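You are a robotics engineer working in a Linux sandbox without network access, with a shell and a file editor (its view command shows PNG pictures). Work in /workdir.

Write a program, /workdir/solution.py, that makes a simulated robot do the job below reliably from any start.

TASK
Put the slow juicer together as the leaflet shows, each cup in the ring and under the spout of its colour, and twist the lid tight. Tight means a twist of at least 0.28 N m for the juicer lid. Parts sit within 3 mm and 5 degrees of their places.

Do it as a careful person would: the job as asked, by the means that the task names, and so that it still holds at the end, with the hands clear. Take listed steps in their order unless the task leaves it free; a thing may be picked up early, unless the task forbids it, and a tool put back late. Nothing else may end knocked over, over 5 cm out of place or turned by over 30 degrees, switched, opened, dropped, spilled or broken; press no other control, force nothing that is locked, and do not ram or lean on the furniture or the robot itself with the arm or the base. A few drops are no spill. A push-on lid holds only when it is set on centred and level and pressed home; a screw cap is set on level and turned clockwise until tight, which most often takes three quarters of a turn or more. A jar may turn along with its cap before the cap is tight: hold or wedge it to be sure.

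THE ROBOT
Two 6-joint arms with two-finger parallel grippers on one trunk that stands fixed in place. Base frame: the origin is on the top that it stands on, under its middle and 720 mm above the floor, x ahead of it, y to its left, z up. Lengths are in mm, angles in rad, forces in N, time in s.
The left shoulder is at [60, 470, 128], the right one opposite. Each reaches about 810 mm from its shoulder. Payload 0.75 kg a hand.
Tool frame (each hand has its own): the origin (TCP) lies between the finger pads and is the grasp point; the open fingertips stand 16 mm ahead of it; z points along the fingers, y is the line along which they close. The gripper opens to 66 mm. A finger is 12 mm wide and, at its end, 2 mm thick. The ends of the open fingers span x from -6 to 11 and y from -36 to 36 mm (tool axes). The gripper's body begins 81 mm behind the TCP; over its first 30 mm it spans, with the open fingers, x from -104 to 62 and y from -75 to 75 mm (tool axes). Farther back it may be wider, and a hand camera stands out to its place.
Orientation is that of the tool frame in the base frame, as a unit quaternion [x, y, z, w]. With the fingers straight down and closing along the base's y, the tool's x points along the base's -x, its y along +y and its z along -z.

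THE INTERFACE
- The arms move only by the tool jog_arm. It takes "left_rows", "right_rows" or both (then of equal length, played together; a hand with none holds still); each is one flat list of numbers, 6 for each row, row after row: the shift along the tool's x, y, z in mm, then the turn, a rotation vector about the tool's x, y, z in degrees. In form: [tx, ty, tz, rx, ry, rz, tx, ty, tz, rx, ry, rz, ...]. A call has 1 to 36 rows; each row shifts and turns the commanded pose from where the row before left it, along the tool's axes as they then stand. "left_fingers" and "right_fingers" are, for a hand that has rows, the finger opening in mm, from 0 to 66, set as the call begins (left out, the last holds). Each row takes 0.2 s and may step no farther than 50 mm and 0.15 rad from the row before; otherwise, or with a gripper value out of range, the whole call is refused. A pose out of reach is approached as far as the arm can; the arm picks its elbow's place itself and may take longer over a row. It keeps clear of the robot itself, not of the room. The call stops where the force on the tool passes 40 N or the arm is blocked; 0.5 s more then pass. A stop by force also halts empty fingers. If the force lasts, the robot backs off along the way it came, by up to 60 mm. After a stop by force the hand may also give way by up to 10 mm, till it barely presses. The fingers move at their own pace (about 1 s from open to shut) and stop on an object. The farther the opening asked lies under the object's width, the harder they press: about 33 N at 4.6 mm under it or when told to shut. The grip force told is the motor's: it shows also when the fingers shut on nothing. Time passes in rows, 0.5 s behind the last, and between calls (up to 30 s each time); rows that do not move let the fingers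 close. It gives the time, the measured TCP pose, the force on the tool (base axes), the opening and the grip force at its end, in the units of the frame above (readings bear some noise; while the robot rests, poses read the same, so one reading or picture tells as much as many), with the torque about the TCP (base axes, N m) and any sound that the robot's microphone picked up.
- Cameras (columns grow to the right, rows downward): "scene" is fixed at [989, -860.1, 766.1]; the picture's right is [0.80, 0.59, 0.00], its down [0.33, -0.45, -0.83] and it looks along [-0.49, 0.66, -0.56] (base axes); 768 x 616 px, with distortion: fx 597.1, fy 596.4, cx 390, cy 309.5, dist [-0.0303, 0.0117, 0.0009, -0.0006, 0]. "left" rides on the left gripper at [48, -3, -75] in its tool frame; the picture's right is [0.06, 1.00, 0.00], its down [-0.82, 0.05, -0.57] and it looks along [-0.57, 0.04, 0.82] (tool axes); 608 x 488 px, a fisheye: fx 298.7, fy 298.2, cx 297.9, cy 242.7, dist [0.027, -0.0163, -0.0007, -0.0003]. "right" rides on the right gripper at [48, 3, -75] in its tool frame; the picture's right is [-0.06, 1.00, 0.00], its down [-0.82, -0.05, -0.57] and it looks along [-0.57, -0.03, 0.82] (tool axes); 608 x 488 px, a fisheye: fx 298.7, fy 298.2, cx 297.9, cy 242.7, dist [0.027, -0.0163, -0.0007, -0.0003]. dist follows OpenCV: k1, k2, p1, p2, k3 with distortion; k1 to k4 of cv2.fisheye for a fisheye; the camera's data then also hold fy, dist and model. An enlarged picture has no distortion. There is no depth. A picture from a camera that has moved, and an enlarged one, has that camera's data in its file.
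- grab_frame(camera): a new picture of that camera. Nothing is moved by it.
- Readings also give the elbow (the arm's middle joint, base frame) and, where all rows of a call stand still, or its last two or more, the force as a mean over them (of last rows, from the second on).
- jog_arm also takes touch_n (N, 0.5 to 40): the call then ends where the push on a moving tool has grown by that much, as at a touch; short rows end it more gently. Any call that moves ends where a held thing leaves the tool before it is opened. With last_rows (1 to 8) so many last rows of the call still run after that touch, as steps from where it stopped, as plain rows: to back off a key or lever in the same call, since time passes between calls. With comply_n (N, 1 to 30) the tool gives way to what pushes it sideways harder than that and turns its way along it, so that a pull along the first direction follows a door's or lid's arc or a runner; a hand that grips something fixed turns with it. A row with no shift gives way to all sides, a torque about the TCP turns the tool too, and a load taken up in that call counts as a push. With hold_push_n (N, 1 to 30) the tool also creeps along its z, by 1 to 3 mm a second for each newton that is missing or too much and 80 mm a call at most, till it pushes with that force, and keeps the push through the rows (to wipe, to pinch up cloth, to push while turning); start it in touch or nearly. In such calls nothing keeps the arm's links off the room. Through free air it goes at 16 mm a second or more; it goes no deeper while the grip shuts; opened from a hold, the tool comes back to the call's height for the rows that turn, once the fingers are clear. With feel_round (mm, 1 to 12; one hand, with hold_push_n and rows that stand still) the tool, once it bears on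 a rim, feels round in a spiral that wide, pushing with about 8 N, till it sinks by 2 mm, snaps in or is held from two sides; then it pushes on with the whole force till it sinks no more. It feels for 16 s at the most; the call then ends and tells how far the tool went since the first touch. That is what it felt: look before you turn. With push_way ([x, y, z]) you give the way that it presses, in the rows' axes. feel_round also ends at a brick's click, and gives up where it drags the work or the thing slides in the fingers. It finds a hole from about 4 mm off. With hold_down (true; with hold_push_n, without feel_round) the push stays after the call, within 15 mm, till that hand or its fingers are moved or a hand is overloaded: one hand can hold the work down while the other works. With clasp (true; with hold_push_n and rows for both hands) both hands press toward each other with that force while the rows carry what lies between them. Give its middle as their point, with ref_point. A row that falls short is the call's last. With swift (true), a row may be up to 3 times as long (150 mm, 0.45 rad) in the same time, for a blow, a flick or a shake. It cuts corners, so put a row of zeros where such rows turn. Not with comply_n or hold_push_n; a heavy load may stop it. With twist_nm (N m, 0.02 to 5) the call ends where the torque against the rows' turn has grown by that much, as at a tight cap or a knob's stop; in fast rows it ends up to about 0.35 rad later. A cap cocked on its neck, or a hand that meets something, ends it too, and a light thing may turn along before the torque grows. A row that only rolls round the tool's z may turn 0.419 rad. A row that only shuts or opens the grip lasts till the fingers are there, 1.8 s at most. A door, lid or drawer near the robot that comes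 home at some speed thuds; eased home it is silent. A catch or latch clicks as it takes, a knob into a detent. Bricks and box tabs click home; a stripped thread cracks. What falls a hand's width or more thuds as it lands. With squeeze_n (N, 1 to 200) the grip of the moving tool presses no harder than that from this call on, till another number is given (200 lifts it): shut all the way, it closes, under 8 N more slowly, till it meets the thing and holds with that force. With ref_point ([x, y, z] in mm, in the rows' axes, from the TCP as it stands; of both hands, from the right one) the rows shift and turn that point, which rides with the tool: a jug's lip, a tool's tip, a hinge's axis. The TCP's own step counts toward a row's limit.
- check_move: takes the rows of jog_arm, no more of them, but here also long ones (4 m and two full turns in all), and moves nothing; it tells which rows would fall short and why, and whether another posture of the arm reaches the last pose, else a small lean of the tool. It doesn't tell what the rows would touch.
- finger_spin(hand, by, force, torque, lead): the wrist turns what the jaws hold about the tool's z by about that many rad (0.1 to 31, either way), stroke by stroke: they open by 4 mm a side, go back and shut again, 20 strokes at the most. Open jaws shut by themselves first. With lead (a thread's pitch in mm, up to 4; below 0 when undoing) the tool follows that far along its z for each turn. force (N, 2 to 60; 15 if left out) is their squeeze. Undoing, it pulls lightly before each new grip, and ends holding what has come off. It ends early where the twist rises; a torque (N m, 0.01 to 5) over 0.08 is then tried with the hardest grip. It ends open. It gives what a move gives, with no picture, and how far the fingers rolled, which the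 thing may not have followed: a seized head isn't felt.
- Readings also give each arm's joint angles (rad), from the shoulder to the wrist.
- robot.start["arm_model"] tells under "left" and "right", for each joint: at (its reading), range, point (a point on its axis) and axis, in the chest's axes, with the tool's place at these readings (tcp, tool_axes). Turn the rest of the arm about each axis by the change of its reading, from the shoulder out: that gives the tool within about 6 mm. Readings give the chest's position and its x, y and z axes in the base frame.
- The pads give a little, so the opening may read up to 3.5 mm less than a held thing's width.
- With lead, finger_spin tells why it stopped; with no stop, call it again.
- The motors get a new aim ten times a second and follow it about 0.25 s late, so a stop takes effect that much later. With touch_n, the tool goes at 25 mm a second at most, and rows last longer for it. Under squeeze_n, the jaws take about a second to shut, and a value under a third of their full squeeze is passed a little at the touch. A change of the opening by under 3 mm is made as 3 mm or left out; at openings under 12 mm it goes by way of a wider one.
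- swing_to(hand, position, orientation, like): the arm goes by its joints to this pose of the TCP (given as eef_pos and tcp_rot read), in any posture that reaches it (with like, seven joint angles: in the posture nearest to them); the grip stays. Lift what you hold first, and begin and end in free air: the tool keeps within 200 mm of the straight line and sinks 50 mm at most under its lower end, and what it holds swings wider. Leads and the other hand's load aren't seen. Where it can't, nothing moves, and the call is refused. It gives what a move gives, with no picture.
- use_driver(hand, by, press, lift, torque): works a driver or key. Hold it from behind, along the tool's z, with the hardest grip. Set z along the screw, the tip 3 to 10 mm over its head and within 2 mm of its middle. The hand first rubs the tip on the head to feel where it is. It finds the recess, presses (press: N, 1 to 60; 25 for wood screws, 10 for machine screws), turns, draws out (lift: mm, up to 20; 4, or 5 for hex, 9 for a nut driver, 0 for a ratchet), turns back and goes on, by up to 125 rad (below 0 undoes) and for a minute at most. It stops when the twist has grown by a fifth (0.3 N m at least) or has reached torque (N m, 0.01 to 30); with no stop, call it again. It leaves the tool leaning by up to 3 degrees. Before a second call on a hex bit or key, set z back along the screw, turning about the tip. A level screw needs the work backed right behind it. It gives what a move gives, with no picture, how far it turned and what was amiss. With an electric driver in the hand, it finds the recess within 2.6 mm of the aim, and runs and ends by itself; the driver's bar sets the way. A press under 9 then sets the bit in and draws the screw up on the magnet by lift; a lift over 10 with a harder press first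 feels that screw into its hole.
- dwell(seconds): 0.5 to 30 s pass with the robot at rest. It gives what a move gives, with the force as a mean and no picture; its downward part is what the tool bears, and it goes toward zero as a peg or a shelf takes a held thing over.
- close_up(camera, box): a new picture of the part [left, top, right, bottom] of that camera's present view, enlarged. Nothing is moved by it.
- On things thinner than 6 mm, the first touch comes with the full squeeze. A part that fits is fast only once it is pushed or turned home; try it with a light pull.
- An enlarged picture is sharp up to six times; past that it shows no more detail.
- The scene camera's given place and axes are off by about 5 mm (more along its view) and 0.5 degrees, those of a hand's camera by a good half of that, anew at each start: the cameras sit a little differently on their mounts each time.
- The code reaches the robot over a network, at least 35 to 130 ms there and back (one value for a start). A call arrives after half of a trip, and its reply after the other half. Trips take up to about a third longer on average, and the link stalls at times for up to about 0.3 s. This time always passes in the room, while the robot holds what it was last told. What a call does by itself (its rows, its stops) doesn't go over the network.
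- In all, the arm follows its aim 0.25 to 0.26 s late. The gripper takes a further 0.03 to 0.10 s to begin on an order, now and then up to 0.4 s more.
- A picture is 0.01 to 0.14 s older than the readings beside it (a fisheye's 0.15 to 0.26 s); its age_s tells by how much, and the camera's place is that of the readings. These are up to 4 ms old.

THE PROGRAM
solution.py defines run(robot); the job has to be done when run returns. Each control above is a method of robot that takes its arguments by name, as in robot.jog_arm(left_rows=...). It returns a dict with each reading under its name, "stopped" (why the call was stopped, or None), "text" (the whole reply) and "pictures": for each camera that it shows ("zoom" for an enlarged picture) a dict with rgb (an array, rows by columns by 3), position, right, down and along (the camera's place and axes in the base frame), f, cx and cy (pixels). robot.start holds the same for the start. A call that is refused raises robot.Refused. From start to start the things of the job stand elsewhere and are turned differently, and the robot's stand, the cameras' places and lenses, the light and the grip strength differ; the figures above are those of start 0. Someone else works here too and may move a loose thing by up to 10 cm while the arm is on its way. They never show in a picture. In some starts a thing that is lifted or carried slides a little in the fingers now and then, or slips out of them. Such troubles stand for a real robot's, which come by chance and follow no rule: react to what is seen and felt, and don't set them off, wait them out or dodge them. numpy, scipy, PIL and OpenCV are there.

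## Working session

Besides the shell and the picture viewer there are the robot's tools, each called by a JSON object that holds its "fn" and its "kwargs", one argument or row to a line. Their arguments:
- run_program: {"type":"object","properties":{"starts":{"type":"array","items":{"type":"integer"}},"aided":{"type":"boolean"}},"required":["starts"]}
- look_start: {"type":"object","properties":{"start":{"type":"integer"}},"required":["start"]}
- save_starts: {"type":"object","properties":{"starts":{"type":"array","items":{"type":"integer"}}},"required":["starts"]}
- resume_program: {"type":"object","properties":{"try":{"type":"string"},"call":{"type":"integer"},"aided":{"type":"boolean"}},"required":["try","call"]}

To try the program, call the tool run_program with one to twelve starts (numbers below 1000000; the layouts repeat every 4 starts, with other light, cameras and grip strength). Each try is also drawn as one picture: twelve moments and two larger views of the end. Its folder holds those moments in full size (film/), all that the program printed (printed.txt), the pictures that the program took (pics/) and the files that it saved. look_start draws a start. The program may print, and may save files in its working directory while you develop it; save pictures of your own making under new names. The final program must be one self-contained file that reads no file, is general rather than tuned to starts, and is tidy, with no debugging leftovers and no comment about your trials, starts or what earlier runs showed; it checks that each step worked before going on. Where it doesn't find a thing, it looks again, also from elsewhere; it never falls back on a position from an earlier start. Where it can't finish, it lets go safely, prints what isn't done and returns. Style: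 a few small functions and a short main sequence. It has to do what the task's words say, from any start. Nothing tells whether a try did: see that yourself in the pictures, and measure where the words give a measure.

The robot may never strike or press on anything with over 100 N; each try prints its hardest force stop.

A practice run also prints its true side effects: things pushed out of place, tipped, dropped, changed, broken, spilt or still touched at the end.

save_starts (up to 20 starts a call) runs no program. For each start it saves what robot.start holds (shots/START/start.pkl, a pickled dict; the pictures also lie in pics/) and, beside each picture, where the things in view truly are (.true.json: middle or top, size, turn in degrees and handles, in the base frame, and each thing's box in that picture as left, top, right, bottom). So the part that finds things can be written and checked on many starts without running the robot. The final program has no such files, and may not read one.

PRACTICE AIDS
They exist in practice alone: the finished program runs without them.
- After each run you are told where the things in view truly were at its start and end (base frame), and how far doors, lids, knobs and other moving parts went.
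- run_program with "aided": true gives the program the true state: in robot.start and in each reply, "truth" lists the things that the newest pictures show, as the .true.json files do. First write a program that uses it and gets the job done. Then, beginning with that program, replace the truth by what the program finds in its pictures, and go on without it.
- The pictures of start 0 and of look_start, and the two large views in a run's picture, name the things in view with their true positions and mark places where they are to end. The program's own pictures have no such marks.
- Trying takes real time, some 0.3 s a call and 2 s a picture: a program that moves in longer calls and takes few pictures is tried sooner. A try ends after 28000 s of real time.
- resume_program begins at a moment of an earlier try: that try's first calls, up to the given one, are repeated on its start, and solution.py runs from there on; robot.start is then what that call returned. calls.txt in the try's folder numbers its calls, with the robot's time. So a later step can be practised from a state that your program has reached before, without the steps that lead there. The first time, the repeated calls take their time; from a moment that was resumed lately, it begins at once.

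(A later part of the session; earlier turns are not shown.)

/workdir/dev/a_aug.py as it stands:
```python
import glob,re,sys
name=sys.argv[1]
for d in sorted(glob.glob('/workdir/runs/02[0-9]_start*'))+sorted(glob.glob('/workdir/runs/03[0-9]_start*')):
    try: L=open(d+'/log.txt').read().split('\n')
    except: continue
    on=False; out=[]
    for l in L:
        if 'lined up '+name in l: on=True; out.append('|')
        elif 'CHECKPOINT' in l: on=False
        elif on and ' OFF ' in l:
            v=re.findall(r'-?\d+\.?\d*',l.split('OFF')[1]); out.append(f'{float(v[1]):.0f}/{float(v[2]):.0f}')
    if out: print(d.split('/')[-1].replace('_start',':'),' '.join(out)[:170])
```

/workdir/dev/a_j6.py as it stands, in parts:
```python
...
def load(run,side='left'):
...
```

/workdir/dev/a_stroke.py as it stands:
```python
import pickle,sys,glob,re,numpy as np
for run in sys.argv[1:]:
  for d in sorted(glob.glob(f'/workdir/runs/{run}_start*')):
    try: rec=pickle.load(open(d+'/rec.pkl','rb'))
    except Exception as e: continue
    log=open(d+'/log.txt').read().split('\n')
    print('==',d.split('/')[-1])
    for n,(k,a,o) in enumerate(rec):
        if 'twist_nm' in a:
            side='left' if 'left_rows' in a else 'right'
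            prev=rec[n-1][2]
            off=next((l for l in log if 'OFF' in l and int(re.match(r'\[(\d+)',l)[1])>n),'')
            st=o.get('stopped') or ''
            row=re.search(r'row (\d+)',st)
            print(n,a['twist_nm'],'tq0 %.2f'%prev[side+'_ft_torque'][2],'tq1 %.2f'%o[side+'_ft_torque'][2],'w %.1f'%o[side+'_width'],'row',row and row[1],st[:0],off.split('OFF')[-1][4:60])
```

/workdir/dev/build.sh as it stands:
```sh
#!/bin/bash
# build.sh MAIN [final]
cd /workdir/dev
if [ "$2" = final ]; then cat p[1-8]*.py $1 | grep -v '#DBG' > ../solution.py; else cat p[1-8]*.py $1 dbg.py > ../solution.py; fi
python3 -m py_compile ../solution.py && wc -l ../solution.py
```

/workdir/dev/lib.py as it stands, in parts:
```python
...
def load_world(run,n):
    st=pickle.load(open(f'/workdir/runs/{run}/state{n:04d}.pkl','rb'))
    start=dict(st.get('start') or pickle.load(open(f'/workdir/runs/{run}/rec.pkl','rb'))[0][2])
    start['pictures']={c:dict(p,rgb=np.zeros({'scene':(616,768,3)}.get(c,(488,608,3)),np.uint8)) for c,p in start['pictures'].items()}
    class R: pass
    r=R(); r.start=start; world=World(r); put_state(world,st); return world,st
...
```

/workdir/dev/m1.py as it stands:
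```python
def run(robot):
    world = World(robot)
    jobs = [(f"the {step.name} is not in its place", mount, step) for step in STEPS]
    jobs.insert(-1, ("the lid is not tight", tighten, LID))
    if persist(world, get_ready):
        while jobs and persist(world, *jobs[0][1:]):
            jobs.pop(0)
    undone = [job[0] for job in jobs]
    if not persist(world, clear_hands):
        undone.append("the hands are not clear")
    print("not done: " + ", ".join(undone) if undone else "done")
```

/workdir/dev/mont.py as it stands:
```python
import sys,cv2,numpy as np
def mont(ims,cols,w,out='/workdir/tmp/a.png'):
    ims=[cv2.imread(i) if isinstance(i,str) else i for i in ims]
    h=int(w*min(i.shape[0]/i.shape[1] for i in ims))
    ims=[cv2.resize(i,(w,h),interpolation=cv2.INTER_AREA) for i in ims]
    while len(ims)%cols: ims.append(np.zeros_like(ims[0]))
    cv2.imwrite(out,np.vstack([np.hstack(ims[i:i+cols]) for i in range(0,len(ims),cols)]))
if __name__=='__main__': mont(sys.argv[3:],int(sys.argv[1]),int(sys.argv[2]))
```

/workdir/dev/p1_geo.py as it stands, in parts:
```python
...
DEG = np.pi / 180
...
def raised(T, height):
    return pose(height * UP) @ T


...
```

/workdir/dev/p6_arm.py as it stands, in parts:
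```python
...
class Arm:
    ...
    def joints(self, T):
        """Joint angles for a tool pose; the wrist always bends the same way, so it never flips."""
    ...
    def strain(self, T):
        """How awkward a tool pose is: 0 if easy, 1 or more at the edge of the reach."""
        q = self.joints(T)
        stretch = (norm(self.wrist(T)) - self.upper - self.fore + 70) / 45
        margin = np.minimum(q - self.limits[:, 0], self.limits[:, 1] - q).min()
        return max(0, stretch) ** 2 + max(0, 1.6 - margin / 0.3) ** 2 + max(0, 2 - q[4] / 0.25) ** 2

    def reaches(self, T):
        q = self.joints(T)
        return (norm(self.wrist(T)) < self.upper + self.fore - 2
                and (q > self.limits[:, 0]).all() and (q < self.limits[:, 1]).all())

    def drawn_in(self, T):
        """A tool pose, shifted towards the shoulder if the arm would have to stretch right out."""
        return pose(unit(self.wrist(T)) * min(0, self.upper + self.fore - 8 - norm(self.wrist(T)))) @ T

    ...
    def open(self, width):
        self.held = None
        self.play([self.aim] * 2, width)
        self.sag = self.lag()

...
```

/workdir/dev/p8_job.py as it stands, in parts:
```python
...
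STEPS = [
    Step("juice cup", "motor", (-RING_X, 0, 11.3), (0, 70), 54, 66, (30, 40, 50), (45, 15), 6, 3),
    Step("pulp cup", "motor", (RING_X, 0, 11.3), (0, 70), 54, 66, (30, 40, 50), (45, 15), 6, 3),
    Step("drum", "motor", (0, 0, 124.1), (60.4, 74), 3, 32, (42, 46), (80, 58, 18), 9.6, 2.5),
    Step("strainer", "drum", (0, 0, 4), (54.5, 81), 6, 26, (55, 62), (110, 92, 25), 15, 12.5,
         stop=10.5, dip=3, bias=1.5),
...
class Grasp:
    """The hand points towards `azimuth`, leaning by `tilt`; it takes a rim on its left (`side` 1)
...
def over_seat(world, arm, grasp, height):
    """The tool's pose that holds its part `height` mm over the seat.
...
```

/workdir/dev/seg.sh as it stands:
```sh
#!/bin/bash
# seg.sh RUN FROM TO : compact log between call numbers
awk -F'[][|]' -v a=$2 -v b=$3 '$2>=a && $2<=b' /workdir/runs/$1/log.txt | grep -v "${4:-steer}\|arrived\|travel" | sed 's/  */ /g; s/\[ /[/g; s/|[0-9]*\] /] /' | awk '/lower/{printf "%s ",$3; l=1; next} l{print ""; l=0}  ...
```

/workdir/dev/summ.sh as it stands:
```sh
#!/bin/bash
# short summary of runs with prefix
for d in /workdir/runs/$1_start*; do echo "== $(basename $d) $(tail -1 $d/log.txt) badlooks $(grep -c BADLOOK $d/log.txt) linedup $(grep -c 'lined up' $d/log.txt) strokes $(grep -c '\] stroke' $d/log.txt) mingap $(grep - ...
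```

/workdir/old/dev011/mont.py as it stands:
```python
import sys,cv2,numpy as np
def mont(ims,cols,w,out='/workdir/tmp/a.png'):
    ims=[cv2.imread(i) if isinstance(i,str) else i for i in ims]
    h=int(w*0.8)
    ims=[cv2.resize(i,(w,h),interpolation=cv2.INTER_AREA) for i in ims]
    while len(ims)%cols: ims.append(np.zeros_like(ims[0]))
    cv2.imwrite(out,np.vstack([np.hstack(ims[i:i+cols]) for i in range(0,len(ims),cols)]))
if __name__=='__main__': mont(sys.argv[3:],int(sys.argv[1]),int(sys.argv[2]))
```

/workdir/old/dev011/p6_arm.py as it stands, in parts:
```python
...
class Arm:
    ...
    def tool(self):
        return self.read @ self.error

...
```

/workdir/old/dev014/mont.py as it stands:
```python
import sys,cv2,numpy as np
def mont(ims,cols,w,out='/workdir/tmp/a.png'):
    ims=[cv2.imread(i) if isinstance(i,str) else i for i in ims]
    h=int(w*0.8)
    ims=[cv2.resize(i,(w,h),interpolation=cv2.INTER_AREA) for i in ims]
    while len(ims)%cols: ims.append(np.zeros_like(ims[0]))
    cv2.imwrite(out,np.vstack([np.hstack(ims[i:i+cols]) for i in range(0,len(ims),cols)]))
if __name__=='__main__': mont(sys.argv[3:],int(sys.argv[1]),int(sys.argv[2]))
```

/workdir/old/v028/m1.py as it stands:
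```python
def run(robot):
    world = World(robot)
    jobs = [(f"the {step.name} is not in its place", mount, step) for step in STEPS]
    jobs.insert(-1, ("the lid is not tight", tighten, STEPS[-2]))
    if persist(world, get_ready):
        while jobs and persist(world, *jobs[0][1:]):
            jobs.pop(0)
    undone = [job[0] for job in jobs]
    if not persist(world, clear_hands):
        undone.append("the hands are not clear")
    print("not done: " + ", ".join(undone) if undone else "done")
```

```bash
cd /workdir && dev/seg.sh 033_start29 572 700 steer 175 | awk '{k=$1; if(k!=p || $2!="look") print; p=k}' | head -60
```

```text
[574] TEXT ['heard: thud, thud']
[581] look motor 13.1 l:75/73,69 [5.9 0.7] est [0. 0. 0. 0.] TRUE [0. 0. 0. 0.]
[582] look motor 14.8 r:64/69,58,88,25 [6.6 0.6] est [0. 0. 0. 0.] TRUE [0. 0. 0. 0.]
[582] CHECKPOINT pusher 582
[583] look pusher 0.0 s:10/ est [-94.2 253.4 12.9 4. ] TRUE [11. 401. -6. 82.]
[584] look pusher 0.0 s:11/ est [-93.5 252.9 13.4 3.6] TRUE [11. 401. -6. 82.]
[586] look pusher 0.0 s:16/ est [20.2 390.8 11.6 1.8] TRUE [11. 401. -6. 82.]
[587] look pusher 0.0 s:13/ est [51.5 391. 9.8 1.5] TRUE [11. 401. -6. 82.]
[588] look pusher 0.0 s:27/ est [104.2 133.6 16.4 2.3] TRUE [11. 401. -6. 82.]
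[589] look pusher 0.0 s:30/ est [112.2 -37.9 15.6 1.7] TRUE [11. 401. -6. 82.]
[590] look pusher 0.0 s:23/ est [55.8 393.5 8.6 1. ] TRUE [11. 401. -6. 82.]
[591] look pusher 0.0 s:26/ est [96.7 126.2 6.4 2.2] TRUE [11. 401. -6. 82.]
[592] look pusher 0.0 s:62/ est [6.6 401.9 22.7 81.2] TRUE [11. 401. -6. 82.]
[592] PLAN pusher 2.21 left -93.66 -31.89 -1.17 1
[596] look drum 32.4 r:65/79,75,53,69,50,63,99 [3.4 0.5] est [-0.9 -1. 123.9 0.3] TRUE [0. -1. 125. 0.]
[601] look pusher 16.9 s:63/|l:63/68,78 [5.3 0.8] [4.4 0.2] [0.9 0. ] est [8.7 402.2 24. 81.2] TRUE [11. 401. -6. 82.]
[604] look pusher 17.2 s:62/|l:63/65,84 [0.5 0.2] [0.8 0.1] [1.4 0. ] est [7.5 401.5 21.6 81.1] TRUE [11. 401. -6. 82.]
[607] look pusher 10.9 s:62/|l:58/62,70 [0.6 0.3] [1.6 0.2] [0.3 0. ] est [7.4 401.9 23.2 80.9] TRUE [11. 401. -6. 82.]
[607] grasp miss [-0.5 -1. -1.9 0.3 -0.2 -0.5]
[608] width 29.30
[611] look pusher 11.6 s:64/|l:65/60,67 [1.1 0.2] [0.4 0.5] [0.2 0. ] est [8.2 402.5 54.1 80.9] TRUE [10. 401. 23. 82.]
[611] TROUBLE a place is out of the left arm's reach
[611] CHECKPOINT trouble 611
[614] look motor 26.5 l:70/72,63,86,61,82 [6. 1.] est [0. 0. 0. 0.] TRUE [0. 0. 0. 0.]
[624] look motor 18.8 l:69/81,71,78 [3.7 1.1] est [0. 0. 0. 0.] TRUE [0. 0. 0. 0.]
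[625] look motor 18.2 r:64/75,54,83,34,99 [6.6 0.8] est [0. 0. 0. 0.] TRUE [0. 0. 0. 0.]
[625] CHECKPOINT pusher 625
[626] look pusher 0.0 s:65/ est [14.4 446.3 5.1 1.8] TRUE [17. 446. 8. 0.]
[626] PLAN pusher 1.28 left -59.17 -71.89 80.00 1
[630] look drum 33.4 r:67/80,78,52,72,45,64,96 [6.3 0.8] est [-0.9 -1. 123.9 0.3] TRUE [0. -1. 125. 0.]
[635] look pusher 30.1 s:77/|l:60/69,49,72,79,72 [5.1 0.7] [2.1 0. ] [0.6 0. ] est [15.5 446.7 5.9 0. ] TRUE [17. 446. 8. 0.]
[638] look pusher 27.2 s:75/|l:61/69,58,78,84,74 [1.1 0.2] [0.5 0. ] [0.5 0. ] est [15.7 446.3 5.6 0. ] TRUE [17. 446. 8. 0.]
[642] look pusher 23.7 s:70/|l:64/74,39,89,73 [0.8 0.2] [0.4 0. ] [0.6 0. ] est [15.4 446. 5.4 0. ] TRUE [17. 446. 8. 0.]
[642] grasp miss [0.8 0.5 -1.7 -0.2 -0.2 -0.2]
[643] width 29.80
[646] look pusher 24.1 s:56/|l:57/67,55,69,79,74 [1.4 0.1] [2.3 1. ] [0.9 0. ] est [15.1 446.2 36.2 0.8] TRUE [18. 446. 40. 0.]
[652] look pusher 36.4 s:63/44,85,68,36|r:54/57,43,78,73,74,29|l:59/ [0.7 0.1] [1.9 1.3] [2.2 2.3] [1.5 0. ] [0.2 0.1] [0.2 0.1] est [-5.1 -1.1 312.5 9. ] TRUE [-4. -1. 307. 1
[652] OFF pusher [2.5 81. 9.3] [0.7 -2.4]
[657] look pusher 34.4 s:73/43,83,70,35|r:52/49,38,80,74,66,23|l:62/ [0.3 0.1] [0.8 0.1] [0.1 0.1] [1.5 0. ] [0.1 0. ] [0.1 0. ] est [-6.2 -0.2 293.8 9.2] TRUE [-4. 1. 291. 10
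[657] OFF pusher [2.6 63.7 9.2] [1.1 2.3]
[660] CHECKPOINT lined up pusher 660
62.07 61.32 56.04 51.01 49.34 45.63 47.55 44.04 41.09 34.82 31.01 24.55 20.58 13.14 10.29 4.60 2.73 0.19 0.23 0.26 0.38 
[683] look pusher 34.6 s:60/55,27,82,71,96,19|r:62/46,53,81,67,62,28|l:50/65 [0.3 0.2] [1.6 0.5] [0.4 0.2] [1.3 0. ] [1.3 0.3] [0.5 0.4] est [-1.3 1.9 229.4 0.6] TRUE [-1. 3. 
[683] OFF pusher [1.6 -0.8 2.2] [1.5 -0.4]
[689] look pusher 37.9 s:66/41,36,81,71,96,17|r:54/45,54,80,62,78,28|l:62/99 [0.7 0.1] [1.1 1.1] [2.4 0.7] [0.8 0. ] [0.2 0.1] [0. 0.3] est [-0.8 -1.2 229.1 0.7] TRUE [-1. 0. 
[689] OFF pusher [1.5 -1.2 0.7] [-0.2 -1.5]
[693] cpu 67.04
```

```bash
cd /workdir && grep "^\[61[1-3]|" runs/033_start29/log.txt | grep -v " look" | cut -c1-200; python3 - <<'E'
exec(open('dev/lib.py').read())
world,st=load_world('033_start29',611)
arm=world.arms[0]; step=STEPS[-1]
g=Grasp(step,-31.89*DEG,80*DEG,1)
goal=over_seat(world,arm,g,85)
print('now',arm.joints(arm.tool),'goal',arm.joints(goal),arm.reaches(goal),arm.strain(goal),goal[:3,3], arm.limits.T)
for level in range(80,460,60):
    a=arm.drawn_in(raised(arm.tool,max(0,level-arm.tool[2,3]))); print(level,arm.reaches(a),arm.joints(a))
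E
```

```text
[611|772] travel left gap 21.00 up 284.28 0.00 q [-1.1  0.5  0.9  1.   0.7 -0.8] 0.60
[611|772] TROUBLE a place is out of the left arm's reach
[611|772] CHECKPOINT trouble 611
[611|772] travel left gap 28 up 100.00 37.57 q [ 0.3  0.3  2.2 -1.6  1.3  2.4] 0
[613|782]   arrived [ 1.5  0.9 -0.9  0.1 -0.3  0.2]
now [-0.37  0.36  1.62  0.03  1.16  1.27] goal [-1.08  0.47  0.88  0.96  0.68 -0.8 ] True 0.6025772380864415 [457.52 -54.75 396.02] [[-3.05 -1.82  0.03 -3.05 -1.83 -3.05]
 [ 3.05  1.22  3.11  3.05  2.2   3.05]]
80 True [-0.37  0.35  1.6   0.03  1.2   1.27]
140 True [-0.37  0.29  1.47  0.03  1.38  1.27]
200 True [-0.37  0.27  1.3   0.03  1.57  1.28]
260 True [-0.37  0.29  1.07  0.03  1.78  1.28]
320 True [-0.37  0.4   0.69  0.03  2.05  1.29]
380 False [-0.37  0.41  0.52  0.03  2.21  1.3 ]
440 False [-0.37  0.35  0.52  0.03  2.27  1.3 ]
```

```bash
cd /workdir && dev/build.sh m1.py && mkdir -p old/v034 && cp dev/p*.py dev/m1.py dev/dbg.py old/v034/
```

```text
1696 ../solution.py
```

{"fn": "run_program", "kwargs": {
  "starts": [36,37,38,39,40,41,42,43,44,45,46,47],
  "aided": true
}}

```text
start 36: the program ran to its end; ended at 662 s after 495 calls; force stops 0; side effects: none; picture: runs/034_start36/film.png
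truly, at the start (base frame, mm): juicer motor middle [470.0, -50.0, 87.0], turned 89.0 degrees; juice cup middle [537.0, -410.0, 56.0], turned 90.0 degrees; pulp cup middle [548.0, 354.0, 56.0], turned 99.0 degrees; juicer drum middle [399.0, -340.0, 51.0], turned 90.0 degrees; juicer strainer middle [560.0, 215.0, 46.0], turned 99.0 degrees; juicer auger middle [537.0, -280.0, 51.0], turned 90.0 degrees; juicer pusher middle [416.0, 168.0, 50.0], turned 99.0 degrees; juicer lid middle [407.0, 308.0, 51.0], turned 99.0 degrees; grey draining board middle [477.0, 264.0, 4.0], turned 99.0 degrees; juicer leaflet middle [187.0, -25.0, 133.0], turned 95.0 degrees; white draining board middle [459.0, -340.0, 4.0], turned 90.0 degrees
truly, at the end (base frame, mm): juicer motor middle [470.0, -50.0, 87.0], turned 89.0 degrees; juice cup middle [467.0, -158.0, 60.0], turned 142.0 degrees; pulp cup middle [472.0, 57.0, 60.0], turned 47.0 degrees; juicer drum middle [470.0, -49.0, 168.0], turned 89.0 degrees; juicer strainer middle [469.0, -49.0, 167.0], turned 60.0 degrees; juicer auger middle [470.0, -50.0, 182.0], turned 89.0 degrees; juicer pusher middle [470.0, -49.0, 273.0], turned 120.0 degrees; juicer lid middle [470.0, -49.0, 241.0], turned 15.0 degrees; white draining board middle [459.0, -340.0, 4.0], turned 90.0 degrees; grey draining board middle [477.0, 264.0, 4.0], turned 99.0 degrees
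done

start 37: the program ran to its end; ended at 698 s after 512 calls; force stops 0; side effects: none; picture: runs/034_start37/film.png
truly, at the start (base frame, mm): juicer motor middle [469.0, -45.0, 87.0], turned 86.0 degrees; juice cup middle [572.0, -418.0, 56.0], turned 97.0 degrees; pulp cup middle [537.0, 378.0, 56.0], turned 90.0 degrees; juicer drum middle [426.0, -366.0, 51.0], turned 97.0 degrees; juicer strainer middle [528.0, 238.0, 46.0], turned 90.0 degrees; juicer auger middle [556.0, -289.0, 51.0], turned 97.0 degrees; juicer pusher middle [378.0, 214.0, 50.0], turned 90.0 degrees; juicer lid middle [390.0, 354.0, 51.0], turned 90.0 degrees; grey draining board middle [453.0, 300.0, 4.0], turned 90.0 degrees; white draining board middle [486.0, -358.0, 4.0], turned 97.0 degrees; juicer leaflet middle [173.0, -33.0, 133.0], turned 92.0 degrees
truly, at the end (base frame, mm): juicer motor middle [469.0, -45.0, 87.0], turned 86.0 degrees; juice cup middle [464.0, -154.0, 60.0], turned 146.0 degrees; pulp cup middle [476.0, 61.0, 60.0], turned 38.0 degrees; juicer drum middle [468.0, -45.0, 168.0], turned 86.0 degrees; juicer strainer middle [468.0, -44.0, 167.0], turned 73.0 degrees; juicer auger middle [469.0, -45.0, 182.0], turned 86.0 degrees; juicer pusher middle [468.0, -45.0, 273.0], turned 122.0 degrees; juicer lid middle [468.0, -45.0, 241.0], turned -3.0 degrees; white draining board middle [486.0, -358.0, 4.0], turned 97.0 degrees; grey draining board middle [453.0, 300.0, 4.0], turned 90.0 degrees
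trouble: stopped in row 5 (left hand): the held thing left the tool; the commanded pose is now the measured one
done

start 38: the program ran to its end; ended at 641 s after 486 calls; force stops 0; side effects: none; picture: runs/034_start38/film.png
truly, at the start (base frame, mm): juicer motor middle [500.0, -16.0, 87.0], turned 81.0 degrees; juice cup middle [556.0, -403.0, 56.0], turned 93.0 degrees; pulp cup middle [542.0, 398.0, 56.0], turned 90.0 degrees; juicer drum middle [415.0, -340.0, 51.0], turned 93.0 degrees; juicer strainer middle [532.0, 258.0, 46.0], turned 90.0 degrees; juicer auger middle [550.0, -273.0, 51.0], turned 93.0 degrees; juicer pusher middle [382.0, 234.0, 50.0], turned 90.0 degrees; juicer lid middle [395.0, 374.0, 51.0], turned 90.0 degrees; juicer leaflet middle [164.0, -14.0, 133.0], turned 91.0 degrees; grey draining board middle [457.0, 320.0, 4.0], turned 90.0 degrees; white draining board middle [475.0, -337.0, 4.0], turned 93.0 degrees
truly, at the end (base frame, mm): juicer motor middle [500.0, -16.0, 87.0], turned 81.0 degrees; juice cup middle [482.0, -122.0, 60.0], turned 134.0 degrees; pulp cup middle [519.0, 90.0, 60.0], turned 30.0 degrees; juicer drum middle [500.0, -15.0, 168.0], turned 80.0 degrees; juicer strainer middle [500.0, -14.0, 167.0], turned 54.0 degrees; juicer auger middle [500.0, -16.0, 182.0], turned 80.0 degrees; juicer pusher middle [501.0, -16.0, 273.0], turned 117.0 degrees; juicer lid middle [500.0, -15.0, 241.0], turned 1.0 degrees; grey draining board middle [457.0, 320.0, 4.0], turned 90.0 degrees; white draining board middle [475.0, -337.0, 4.0], turned 93.0 degrees
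done

start 39: the program ran to its end; ended at 604 s after 486 calls; force stops 0; side effects: none; picture: runs/034_start39/film.png
truly, at the start (base frame, mm): juicer motor middle [469.0, -45.0, 87.0], turned 88.0 degrees; juice cup middle [553.0, -410.0, 56.0], turned 90.0 degrees; pulp cup middle [561.0, 362.0, 56.0], turned 81.0 degrees; juicer drum middle [415.0, -340.0, 51.0], turned 90.0 degrees; juicer strainer middle [529.0, 226.0, 46.0], turned 81.0 degrees; juicer auger middle [553.0, -280.0, 51.0], turned 90.0 degrees; juicer pusher middle [378.0, 227.0, 50.0], turned 81.0 degrees; juicer lid middle [413.0, 363.0, 51.0], turned 81.0 degrees; grey draining board middle [465.0, 299.0, 4.0], turned 81.0 degrees; juicer leaflet middle [169.0, -57.0, 133.0], turned 86.0 degrees; white draining board middle [475.0, -340.0, 4.0], turned 90.0 degrees
truly, at the end (base frame, mm): juicer motor middle [469.0, -45.0, 87.0], turned 88.0 degrees; juice cup middle [466.0, -153.0, 60.0], turned 149.0 degrees; pulp cup middle [472.0, 63.0, 60.0], turned 29.0 degrees; juicer drum middle [469.0, -44.0, 168.0], turned 88.0 degrees; juicer strainer middle [469.0, -44.0, 167.0], turned 83.0 degrees; juicer auger middle [469.0, -45.0, 182.0], turned 88.0 degrees; juicer pusher middle [469.0, -43.0, 273.0], turned 105.0 degrees; juicer lid middle [469.0, -44.0, 241.0], turned 0.0 degrees; white draining board middle [475.0, -340.0, 4.0], turned 90.0 degrees; grey draining board middle [465.0, 299.0, 4.0], turned 81.0 degrees
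done

start 40: the program ran to its end; ended at 686 s after 537 calls; force stops 0; side effects: none; picture: runs/034_start40/film.png
truly, at the start (base frame, mm): juicer motor middle [470.0, -50.0, 87.0], turned 89.0 degrees; juice cup middle [537.0, -410.0, 56.0], turned 90.0 degrees; pulp cup middle [548.0, 354.0, 56.0], turned 99.0 degrees; juicer drum middle [399.0, -340.0, 51.0], turned 90.0 degrees; juicer strainer middle [561.0, 214.0, 46.0], turned 99.0 degrees; juicer auger middle [537.0, -280.0, 51.0], turned 90.0 degrees; juicer pusher middle [416.0, 168.0, 50.0], turned 99.0 degrees; juicer lid middle [407.0, 308.0, 51.0], turned 99.0 degrees; grey draining board middle [477.0, 264.0, 4.0], turned 99.0 degrees; white draining board middle [459.0, -340.0, 4.0], turned 90.0 degrees; juicer leaflet middle [187.0, -25.0, 133.0], turned 95.0 degrees
truly, at the end (base frame, mm): juicer motor middle [466.0, -48.0, 87.0], turned 91.0 degrees; juice cup middle [468.0, -156.0, 60.0], turned 149.0 degrees; pulp cup middle [463.0, 60.0, 60.0], turned 49.0 degrees; juicer drum middle [466.0, -47.0, 168.0], turned 90.0 degrees; juicer strainer middle [466.0, -48.0, 167.0], turned 89.0 degrees; juicer auger middle [467.0, -48.0, 182.0], turned 92.0 degrees; juicer pusher middle [466.0, -47.0, 273.0], turned 115.0 degrees; juicer lid middle [466.0, -47.0, 241.0], turned 3.0 degrees; white draining board middle [459.0, -340.0, 4.0], turned 90.0 degrees; grey draining board middle [477.0, 264.0, 4.0], turned 99.0 degrees
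trouble: the strainer does not sit in its place
trouble: the strainer has slipped out of the fingers
done

start 41: the program ran to its end; ended at 628 s after 483 calls; force stops 0; side effects: none; picture: runs/034_start41/film.png
truly, at the start (base frame, mm): juicer motor middle [469.0, -45.0, 87.0], turned 86.0 degrees; juice cup middle [572.0, -418.0, 56.0], turned 97.0 degrees; pulp cup middle [537.0, 378.0, 56.0], turned 90.0 degrees; juicer drum middle [426.0, -366.0, 51.0], turned 97.0 degrees; juicer strainer middle [528.0, 238.0, 46.0], turned 90.0 degrees; juicer auger middle [556.0, -289.0, 51.0], turned 97.0 degrees; juicer pusher middle [378.0, 214.0, 50.0], turned 90.0 degrees; juicer lid middle [390.0, 354.0, 51.0], turned 90.0 degrees; grey draining board middle [453.0, 300.0, 4.0], turned 90.0 degrees; juicer leaflet middle [173.0, -33.0, 133.0], turned 92.0 degrees; white draining board middle [486.0, -358.0, 4.0], turned 97.0 degrees
truly, at the end (base frame, mm): juicer motor middle [469.0, -45.0, 87.0], turned 86.0 degrees; juice cup middle [464.0, -153.0, 60.0], turned 159.0 degrees; pulp cup middle [476.0, 61.0, 60.0], turned 39.0 degrees; juicer drum middle [469.0, -44.0, 168.0], turned 86.0 degrees; juicer strainer middle [469.0, -44.0, 167.0], turned 60.0 degrees; juicer auger middle [469.0, -45.0, 182.0], turned 87.0 degrees; juicer pusher middle [468.0, -44.0, 273.0], turned 112.0 degrees; juicer lid middle [469.0, -44.0, 241.0], turned -4.0 degrees; white draining board middle [486.0, -358.0, 4.0], turned 97.0 degrees; grey draining board middle [453.0, 300.0, 4.0], turned 90.0 degrees
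trouble: stopped in row 6 (left hand): the held thing left the tool; the commanded pose is now the measured one
done

start 42: the program ran to its end; ended at 734 s after 547 calls; force stops 0; side effects: none; picture: runs/034_start42/film.png
truly, at the start (base frame, mm): juicer motor middle [500.0, -16.0, 87.0], turned 81.0 degrees; juice cup middle [556.0, -403.0, 56.0], turned 93.0 degrees; pulp cup middle [542.0, 398.0, 56.0], turned 90.0 degrees; juicer drum middle [415.0, -340.0, 51.0], turned 93.0 degrees; juicer strainer middle [532.0, 258.0, 46.0], turned 90.0 degrees; juicer auger middle [550.0, -273.0, 51.0], turned 93.0 degrees; juicer pusher middle [382.0, 234.0, 50.0], turned 90.0 degrees; juicer lid middle [395.0, 374.0, 51.0], turned 90.0 degrees; grey draining board middle [457.0, 320.0, 4.0], turned 90.0 degrees; white draining board middle [475.0, -337.0, 4.0], turned 93.0 degrees; juicer leaflet middle [164.0, -14.0, 133.0], turned 91.0 degrees
truly, at the end (base frame, mm): juicer motor middle [500.0, -16.0, 87.0], turned 81.0 degrees; juice cup middle [484.0, -122.0, 60.0], turned 144.0 degrees; pulp cup middle [519.0, 91.0, 60.0], turned 36.0 degrees; juicer drum middle [499.0, -16.0, 168.0], turned 81.0 degrees; juicer strainer middle [499.0, -15.0, 167.0], turned 118.0 degrees; juicer auger middle [501.0, -16.0, 182.0], turned 81.0 degrees; juicer pusher middle [499.0, -16.0, 273.0], turned 117.0 degrees; juicer lid middle [499.0, -16.0, 241.0], turned 0.0 degrees; white draining board middle [475.0, -337.0, 4.0], turned 93.0 degrees; grey draining board middle [457.0, 320.0, 4.0], turned 90.0 degrees
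trouble: the strainer does not sit in its place
done

start 43: the program ran to its end; ended at 628 s after 478 calls; force stops 0; side effects: none; picture: runs/034_start43/film.png
truly, at the start (base frame, mm): juicer motor middle [469.0, -45.0, 87.0], turned 88.0 degrees; juice cup middle [553.0, -410.0, 56.0], turned 90.0 degrees; pulp cup middle [561.0, 362.0, 56.0], turned 81.0 degrees; juicer drum middle [415.0, -340.0, 51.0], turned 90.0 degrees; juicer strainer middle [529.0, 226.0, 46.0], turned 81.0 degrees; juicer auger middle [553.0, -280.0, 51.0], turned 90.0 degrees; juicer pusher middle [378.0, 227.0, 50.0], turned 81.0 degrees; juicer lid middle [413.0, 363.0, 51.0], turned 81.0 degrees; grey draining board middle [465.0, 299.0, 4.0], turned 81.0 degrees; white draining board middle [475.0, -340.0, 4.0], turned 90.0 degrees; juicer leaflet middle [169.0, -58.0, 133.0], turned 86.0 degrees
truly, at the end (base frame, mm): juicer motor middle [470.0, -45.0, 87.0], turned 88.0 degrees; juice cup middle [466.0, -152.0, 60.0], turned 150.0 degrees; pulp cup middle [474.0, 62.0, 60.0], turned 32.0 degrees; juicer drum middle [469.0, -44.0, 168.0], turned 88.0 degrees; juicer strainer middle [470.0, -45.0, 167.0], turned 70.0 degrees; juicer auger middle [470.0, -44.0, 182.0], turned 88.0 degrees; juicer pusher middle [469.0, -44.0, 273.0], turned 109.0 degrees; juicer lid middle [469.0, -44.0, 241.0], turned -11.0 degrees; white draining board middle [475.0, -340.0, 4.0], turned 90.0 degrees; grey draining board middle [465.0, 299.0, 4.0], turned 81.0 degrees
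done

start 44: the program ran to its end; ended at 685 s after 504 calls; force stops 0; side effects: none; picture: runs/034_start44/film.png
truly, at the start (base frame, mm): juicer motor middle [470.0, -50.0, 87.0], turned 89.0 degrees; juice cup middle [537.0, -410.0, 56.0], turned 90.0 degrees; pulp cup middle [548.0, 354.0, 56.0], turned 99.0 degrees; juicer drum middle [399.0, -340.0, 51.0], turned 90.0 degrees; juicer strainer middle [561.0, 214.0, 46.0], turned 99.0 degrees; juicer auger middle [537.0, -280.0, 51.0], turned 90.0 degrees; juicer pusher middle [416.0, 168.0, 50.0], turned 99.0 degrees; juicer lid middle [407.0, 308.0, 51.0], turned 99.0 degrees; grey draining board middle [477.0, 264.0, 4.0], turned 99.0 degrees; juicer leaflet middle [187.0, -25.0, 133.0], turned 95.0 degrees; white draining board middle [459.0, -340.0, 4.0], turned 90.0 degrees
truly, at the end (base frame, mm): juicer motor middle [470.0, -50.0, 87.0], turned 89.0 degrees; juice cup middle [467.0, -157.0, 60.0], turned 160.0 degrees; pulp cup middle [471.0, 58.0, 60.0], turned 48.0 degrees; juicer drum middle [468.0, -49.0, 168.0], turned 89.0 degrees; juicer strainer middle [468.0, -49.0, 167.0], turned 60.0 degrees; juicer auger middle [470.0, -50.0, 182.0], turned 89.0 degrees; juicer pusher middle [469.0, -50.0, 273.0], turned 117.0 degrees; juicer lid middle [468.0, -49.0, 241.0], turned 0.0 degrees; white draining board middle [459.0, -340.0, 4.0], turned 90.0 degrees; grey draining board middle [477.0, 264.0, 4.0], turned 99.0 degrees
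trouble: the juice cup is not where it should be
done

start 45: the program ran to its end; ended at 660 s after 502 calls; force stops 0; side effects: none; picture: runs/034_start45/film.png
truly, at the start (base frame, mm): juicer motor middle [469.0, -45.0, 87.0], turned 86.0 degrees; juice cup middle [572.0, -418.0, 56.0], turned 97.0 degrees; pulp cup middle [537.0, 378.0, 56.0], turned 90.0 degrees; juicer drum middle [426.0, -366.0, 51.0], turned 97.0 degrees; juicer strainer middle [528.0, 238.0, 46.0], turned 90.0 degrees; juicer auger middle [556.0, -289.0, 51.0], turned 97.0 degrees; juicer pusher middle [378.0, 214.0, 50.0], turned 90.0 degrees; juicer lid middle [390.0, 354.0, 51.0], turned 90.0 degrees; grey draining board middle [453.0, 300.0, 4.0], turned 90.0 degrees; white draining board middle [486.0, -358.0, 4.0], turned 97.0 degrees
truly, at the end (base frame, mm): juicer motor middle [469.0, -45.0, 87.0], turned 86.0 degrees; juice cup middle [461.0, -153.0, 60.0], turned 158.0 degrees; pulp cup middle [475.0, 63.0, 60.0], turned 37.0 degrees; juicer drum middle [469.0, -44.0, 168.0], turned 86.0 degrees; juicer strainer middle [470.0, -44.0, 167.0], turned 85.0 degrees; juicer auger middle [469.0, -45.0, 182.0], turned 86.0 degrees; juicer pusher middle [470.0, -44.0, 273.0], turned 117.0 degrees; juicer lid middle [469.0, -44.0, 241.0], turned 0.0 degrees; white draining board middle [486.0, -358.0, 4.0], turned 97.0 degrees; grey draining board middle [453.0, 300.0, 4.0], turned 90.0 degrees
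done

start 46: the program ran to its end; ended at 638 s after 462 calls; force stops 0; side effects: none; picture: runs/034_start46/film.png
truly, at the start (base frame, mm): juicer motor middle [500.0, -16.0, 87.0], turned 81.0 degrees; juice cup middle [556.0, -403.0, 56.0], turned 93.0 degrees; pulp cup middle [542.0, 398.0, 56.0], turned 90.0 degrees; juicer drum middle [415.0, -340.0, 51.0], turned 93.0 degrees; juicer strainer middle [532.0, 258.0, 46.0], turned 90.0 degrees; juicer auger middle [550.0, -273.0, 51.0], turned 93.0 degrees; juicer pusher middle [382.0, 234.0, 50.0], turned 90.0 degrees; juicer lid middle [395.0, 374.0, 51.0], turned 90.0 degrees; juicer leaflet middle [164.0, -14.0, 133.0], turned 91.0 degrees; grey draining board middle [457.0, 320.0, 4.0], turned 90.0 degrees; white draining board middle [475.0, -337.0, 4.0], turned 93.0 degrees
truly, at the end (base frame, mm): juicer motor middle [500.0, -16.0, 87.0], turned 81.0 degrees; juice cup middle [484.0, -122.0, 60.0], turned 144.0 degrees; pulp cup middle [519.0, 90.0, 60.0], turned 30.0 degrees; juicer drum middle [499.0, -16.0, 168.0], turned 81.0 degrees; juicer strainer middle [498.0, -15.0, 167.0], turned 94.0 degrees; juicer auger middle [501.0, -16.0, 182.0], turned 81.0 degrees; juicer pusher middle [499.0, -15.0, 273.0], turned 121.0 degrees; juicer lid middle [499.0, -16.0, 241.0], turned 0.0 degrees; white draining board middle [475.0, -337.0, 4.0], turned 93.0 degrees; grey draining board middle [457.0, 320.0, 4.0], turned 90.0 degrees
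done

start 47: the program ran to its end; ended at 823 s after 599 calls; force stops 0; side effects: none; picture: runs/034_start47/film.png
truly, at the start (base frame, mm): juicer motor middle [469.0, -45.0, 87.0], turned 88.0 degrees; juice cup middle [553.0, -410.0, 56.0], turned 90.0 degrees; pulp cup middle [561.0, 362.0, 56.0], turned 81.0 degrees; juicer drum middle [415.0, -340.0, 51.0], turned 90.0 degrees; juicer strainer middle [529.0, 226.0, 46.0], turned 81.0 degrees; juicer auger middle [553.0, -280.0, 51.0], turned 90.0 degrees; juicer pusher middle [378.0, 227.0, 50.0], turned 81.0 degrees; juicer lid middle [413.0, 363.0, 51.0], turned 81.0 degrees; juicer leaflet middle [169.0, -58.0, 133.0], turned 86.0 degrees; grey draining board middle [465.0, 299.0, 4.0], turned 81.0 degrees; white draining board middle [475.0, -340.0, 4.0], turned 90.0 degrees
truly, at the end (base frame, mm): juicer motor middle [470.0, -45.0, 87.0], turned 88.0 degrees; juice cup middle [466.0, -152.0, 60.0], turned 152.0 degrees; pulp cup middle [473.0, 64.0, 60.0], turned 32.0 degrees; juicer drum middle [471.0, -45.0, 168.0], turned 87.0 degrees; juicer strainer middle [471.0, -44.0, 167.0], turned 86.0 degrees; juicer auger middle [470.0, -45.0, 182.0], turned -32.0 degrees; juicer pusher middle [471.0, -45.0, 273.0], turned 107.0 degrees; juicer lid middle [471.0, -45.0, 241.0], turned -28.0 degrees; white draining board middle [475.0, -340.0, 4.0], turned 90.0 degrees; grey draining board middle [465.0, 299.0, 4.0], turned 81.0 degrees
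trouble: stopped in row 8 (right hand): the held thing left the tool; the commanded pose is now the measured one
trouble: stopped in row 4 (right hand): the held thing left the tool; the commanded pose is now the measured one
trouble: a place is out of the right arm's reach
trouble: a place is out of the right arm's reach
done
```

```bash
cd /workdir && dev/summ.sh 034 110 6 | grep -v "STOPPED\|TEXT" | cut -c1-110; python3 dev/a_stroke.py 034 | cut -c1-70 | awk '/==/{printf "\n%s ",$2; next}{printf "| %s %s r%s ",$6,$8,$10}'; echo; python3 dev/a_aug.py auger | grep ^034
```

```text
== 034_start36 [495|662] cpu 152.20 badlooks 0 linedup 7 strokes 2 mingap 28
== 034_start37 [512|698] cpu 185.24 badlooks 3 linedup 7 strokes 2 mingap 28
[187|223] TROUBLE stopped in row 5 (left hand): the held thing left the tool; the commanded pose is now the me
== 034_start38 [486|641] cpu 163.14 badlooks 1 linedup 7 strokes 2 mingap 28
== 034_start39 [486|604] cpu 137.00 badlooks 1 linedup 7 strokes 2 mingap 28
== 034_start40 [537|686] cpu 166.03 badlooks 2 linedup 7 strokes 2 mingap 28
[249|266] TROUBLE the strainer does not sit in its place
[286|323] TROUBLE the strainer has slipped out of the fingers
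== 034_start41 [483|628] cpu 145.72 badlooks 0 linedup 7 strokes 2 mingap 28
[400|486] TROUBLE stopped in row 6 (left hand): the held thing left the tool; the commanded pose is now the me
== 034_start42 [547|734] cpu 186.49 badlooks 4 linedup 8 strokes 2 mingap 28
[242|274] TROUBLE the strainer does not sit in its place
== 034_start43 [478|628] cpu 141.83 badlooks 0 linedup 7 strokes 2 mingap 28
== 034_start44 [504|685] cpu 168.62 badlooks 6 linedup 7 strokes 2 mingap 28
[26|32] TROUBLE the juice cup is not where it should be
== 034_start45 [502|660] cpu 199.85 badlooks 1 linedup 7 strokes 2 mingap 28
== 034_start46 [462|638] cpu 152.44 badlooks 0 linedup 7 strokes 2 mingap 28
== 034_start47 [599|823] cpu 222.39 badlooks 1 linedup 7 strokes 2 mingap 28
[263|299] TROUBLE stopped in row 8 (right hand): the held thing left the tool; the commanded pose is now the m
[293|348] TROUBLE stopped in row 4 (right hand): the held thing left the tool; the commanded pose is now the m
[331|422] TROUBLE a place is out of the right arm's reach

034_start36 | 0.14 47.2 rNone | -0.21 47.2 r21 
034_start37 | 0.09 48.3 rNone | -0.08 47.2 r16 
034_start38 | 0.14 47.7 rNone | -0.35 47.7 r19 
034_start39 | 0.13 48.1 rNone | -0.15 47.8 r18 
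034_start40 | 0.14 47.7 rNone | -0.11 47.7 r18 
034_start41 | 0.11 48.3 rNone | 0.73 47.4 rNone 
034_start42 | 0.10 47.8 rNone | 0.49 44.2 rNone 
034_start43 | 0.17 47.3 rNone | -0.19 47.2 r19 
034_start44 | 0.12 48.0 rNone | -0.05 48.0 r18 
034_start45 | 0.11 48.2 rNone | -0.11 48.0 r18 
034_start46 | 0.10 47.4 rNone | -0.13 47.6 r19 
034_start47 | 0.14 47.2 rNone | -0.21 47.2 r29 
034:36 | 28/2 17/4 7/2 -1/0
034:37 | 28/1 28/1 27/1 24/1 4/2 -1/0
034:38 | 28/2 28/1 28/2 27/1 3/2 -1/0
034:39 | 28/1 28/1 27/0 4/2 -1/0
034:40 | 28/1 27/1 3/2 -1/0
034:41 | 30/1 28/0 28/1 27/1 4/2 -1/0
034:42 | 28/1 28/0 28/0 27/0 6/2 -1/0
034:43 | 28/1 28/2 27/1 2/2 -1/0
034:44 | 28/2 27/3 10/2 -1/0
034:45 | 28/2 28/1 28/2 22/2 0/2 -1/0
034:46 | 28/2 28/0 28/1 27/0 6/2 -1/0
034:47 | 28/2 27/1 7/2 -1/0
```

```bash
cd /workdir && grep "CHECKPOINT\|TROUBLE\|PLAN" runs/034_start47/log.txt | grep -v "CHECKPOINT trouble" | cut -c1-90; python3 dev/a_aug.py strainer | grep "^03\|^028\|^027"
```

```text
[32|9] CHECKPOINT juice cup 32
[33|9] PLAN juice cup 0.41 right 7.92 68.74 30.00 1
[61|60] CHECKPOINT lined up juice cup 61
[77|75] CHECKPOINT pulp cup 77
[78|75] PLAN pulp cup 0.37 left -20.95 -73.68 30.00 1
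[112|113] CHECKPOINT lined up pulp cup 112
[126|126] CHECKPOINT drum 126
[127|126] PLAN drum 0.73 right 51.47 48.27 46.00 -1
[163|186] CHECKPOINT lined up drum 163
[182|204] CHECKPOINT strainer 182
[183|204] PLAN strainer 1.41 left -56.31 -60.78 62.00 1
[220|252] CHECKPOINT lined up strainer 220
[235|264] CHECKPOINT auger 235
[236|264] PLAN auger 0.91 right 51.93 76.49 55.00 1
[263|299] TROUBLE stopped in row 8 (right hand): the held thing left the tool; the command
[272|314] CHECKPOINT auger 272
[273|314] PLAN auger 0.90 right 53.06 76.49 55.00 1
[293|348] TROUBLE stopped in row 4 (right hand): the held thing left the tool; the command
[302|364] CHECKPOINT auger 302
[312|364] PLAN auger 8.18 right -161.13 76.49 -19.14 1
[331|422] TROUBLE a place is out of the right arm's reach
[340|442] CHECKPOINT auger 340
[341|442] PLAN auger 8.11 right -161.32 76.49 -19.18 1
[366|476] TROUBLE a place is out of the right arm's reach
[381|509] CHECKPOINT auger 381
[382|509] PLAN auger 0.89 right 53.33 76.49 55.00 1
[415|560] CHECKPOINT lined up auger 415
[447|596] CHECKPOINT lid 447
[448|596] PLAN lid 0.96 left -65.11 -70.76 70.00 1
[484|649] CHECKPOINT lined up lid 484
[496|664] CHECKPOINT twist 496
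[540|734] CHECKPOINT pusher 540
[541|734] PLAN pusher 1.28 left -86.05 -70.81 80.00 1
[578|782] CHECKPOINT lined up pusher 578
027:27 | 12/0 0/0
027:28 | 9/1 -0/0
027:29 | 12/0 0/0
027:30 | 10/1 -0/0
027:31 | 9/2 0/0
027:32 | 6/1 -0/0
028:27 | 13/3 14/2 13/3 15/1 26/3 | 10/0 -0/0
028:28 | 10/0 -0/0
028:29 | 9/1 0/0
028:33 | 9/1 -0/0
028:34 | 9/0 -0/0
028:35 | 8/1 -0/0
034:36 | 9/2 -0/0
034:37 | 11/2 -0/0
034:38 | 14/1 12/2 -0/0
034:39 | 8/1 0/0
034:40 | 11/1 10/1
034:41 | 13/2 12/2 -0/0
034:42 | 11/1 10/1 | 16/3 8/2 0/0
034:43 | 10/1 0/0
034:44 | 12/1 0/0
034:45 | 10/1 -0/0
034:46 | 9/1 -0/0
034:47 | 9/2 0/0
```

```bash
cd /workdir && awk -F'[][|]' '$2>=312 && $2<=381' runs/034_start47/log.txt | grep -v "steer\|arrived" | sed 's/  */ /g; s/\[ /[/g; s/|[0-9]*\] /] /' | awk '{k=$1; if(k!=p || $2!="look") print; p=k}' | sed -E 's/(s:[0-9-]+)[^ ]*(\|[lr]:[0-9-]+)[^ ]* .*est/\1\2 est/' | cut -c1-150; python3 - <<'E'
import pickle
R=pickle.load(open('runs/034_start42/rec.pkl','rb'))
for k,a,o in R[::-1]:
    t=[x for x in o.get('truth') or [] if x['name']=='juicer lid']
    if t: print(t[0]); break
E
```

```text
[312] look auger 0.0 s:72/ est [56.7 -229.7 22.6 69.1] TRUE [61. -225. -10. 69.]
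[312] PLAN auger 8.18 right -161.13 76.49 -19.14 1
[313] travel left gap 28 up 0.00 0.00 q [-0.9 -0.1 1.6 0. 0.8 -0. ] 0
[316] look drum 31.7 l:69/91,86,63,52,91 [3.8 0.5] est [0.9 0.3 123.7 0.1] TRUE [2. 0. 125. 0.]
[317] travel right gap 28 up 0.00 0.00 q [0.4 0.2 1.8 -0. 0.9 -3. ] 2.03
[321] look auger 30.9 s:64|r:65 est [58.7 -225.9 26.4 68.9] TRUE [61. -225. -10. 69.]
[325] look auger 31.1 s:68|r:66 est [58.4 -225.7 25.7 68.5] TRUE [61. -225. -10. 69.]
[331] look auger 23.4 s:67|r:66 est [62.1 -225.3 25.7 68.8] TRUE [65. -224. -10. 69.]
[331] TROUBLE a place is out of the right arm's reach
[331] CHECKPOINT trouble 331
[334] travel right gap 28 up 0.00 0.00 q [0. -0.4 1.6 0. 1.7 0. ] 0.01
[336] travel left gap 28 up 0.00 0.00 q [0. -0.4 1.6 0. 1.7 0. ] 0.01
[339] look lid 31.1 l:74/86,86,82,78 [2.2 0.6] est [-52.9 409.2 8. 0. ] TRUE [-56. 408. 8. 0.]
[340] look motor 20.6 r:68/83,70,65,99 [5.1 0.5] est [0. 0. 0. 0.] TRUE [0. 0. 0. 0.]
[340] CHECKPOINT auger 340
[341] look auger 0.0 s:73/ est [61. -228.1 23.1 69.2] TRUE [65. -224. -10. 69.]
[341] PLAN auger 8.11 right -161.32 76.49 -19.18 1
[342] travel left gap 28 up 0.00 0.00 q [-0.9 -0.1 1.6 0. 0.8 -0. ] 0
[345] look drum 31.2 l:69/94,85,50,66,89 [0.8 0.3] est [0.9 0.3 123.7 0.1] TRUE [2. 0. 125. 0.]
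[346] travel right gap 28 up 0.00 0.00 q [0.4 0.2 1.7 -0.1 0.9 -3. ] 1.99
[350] look auger 28.0 s:64|r:69 est [62.6 -224.8 26.3 68.9] TRUE [65. -224. -10. 69.]
[354] look auger 30.0 s:67|r:68 est [62.5 -224.9 26. 68.8] TRUE [65. -224. -10. 69.]
[358] look auger 20.8 s:66|r:60 est [64.1 -224.8 26.1 69. ] TRUE [67. -223. -10. 69.]
[362] look auger 18.5 s:64|r:63 est [64.9 -224.6 26. 68.8] TRUE [68. -223. -10. 69.]
[362] grasp miss [1.5 -0.1 -0.2 0.5 -0.1 0.1]
[363] width 17.10
[366] look auger 20.7 s:62|r:63 est [65.4 -227.2 51.7 68.8] TRUE [68. -225. 16. 69.]
[366] travel right gap 28 up 260.00 21.90 q [0.6 0.4 0.9 0.6 1.2 -0.7] 0.62
[366] TROUBLE a place is out of the right arm's reach
[366] CHECKPOINT trouble 366
[366] travel right gap 28 up 60.00 12.90 q [0.2 0.4 1.7 1. 0.6 -1.4] 0
[370] look motor 14.2 r:80/50,76,90 [3. 0.9] est [0. 0. 0. 0.] TRUE [0. 0. 0. 0.]
[375] travel right gap 28 up 0.00 0.00 q [0. -0.4 1.6 0. 1.7 0. ] 0.01
[377] travel left gap 28 up 0.00 0.00 q [0. -0.4 1.6 0. 1.7 0. ] 0.01
[380] look lid 30.9 l:74/85,84,78,82 [1.3 0.3] est [-52.9 409.2 8. 0. ] TRUE [-56. 408. 8. 0.]
[381] look motor 18.5 r:74/83,76,65 [3.8 0.3] est [0. 0. 0. 0.] TRUE [0. 0. 0. 0.]
[381] CHECKPOINT auger 381
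{'name': 'juicer lid', 'centre': [499.0, -16.0, 241.0], 'size': [133.0, 131.0, 85.0], 'yaw': 0.0, 'tilt': 0, 'foot_top_z': [198.0, 283.0]}
```

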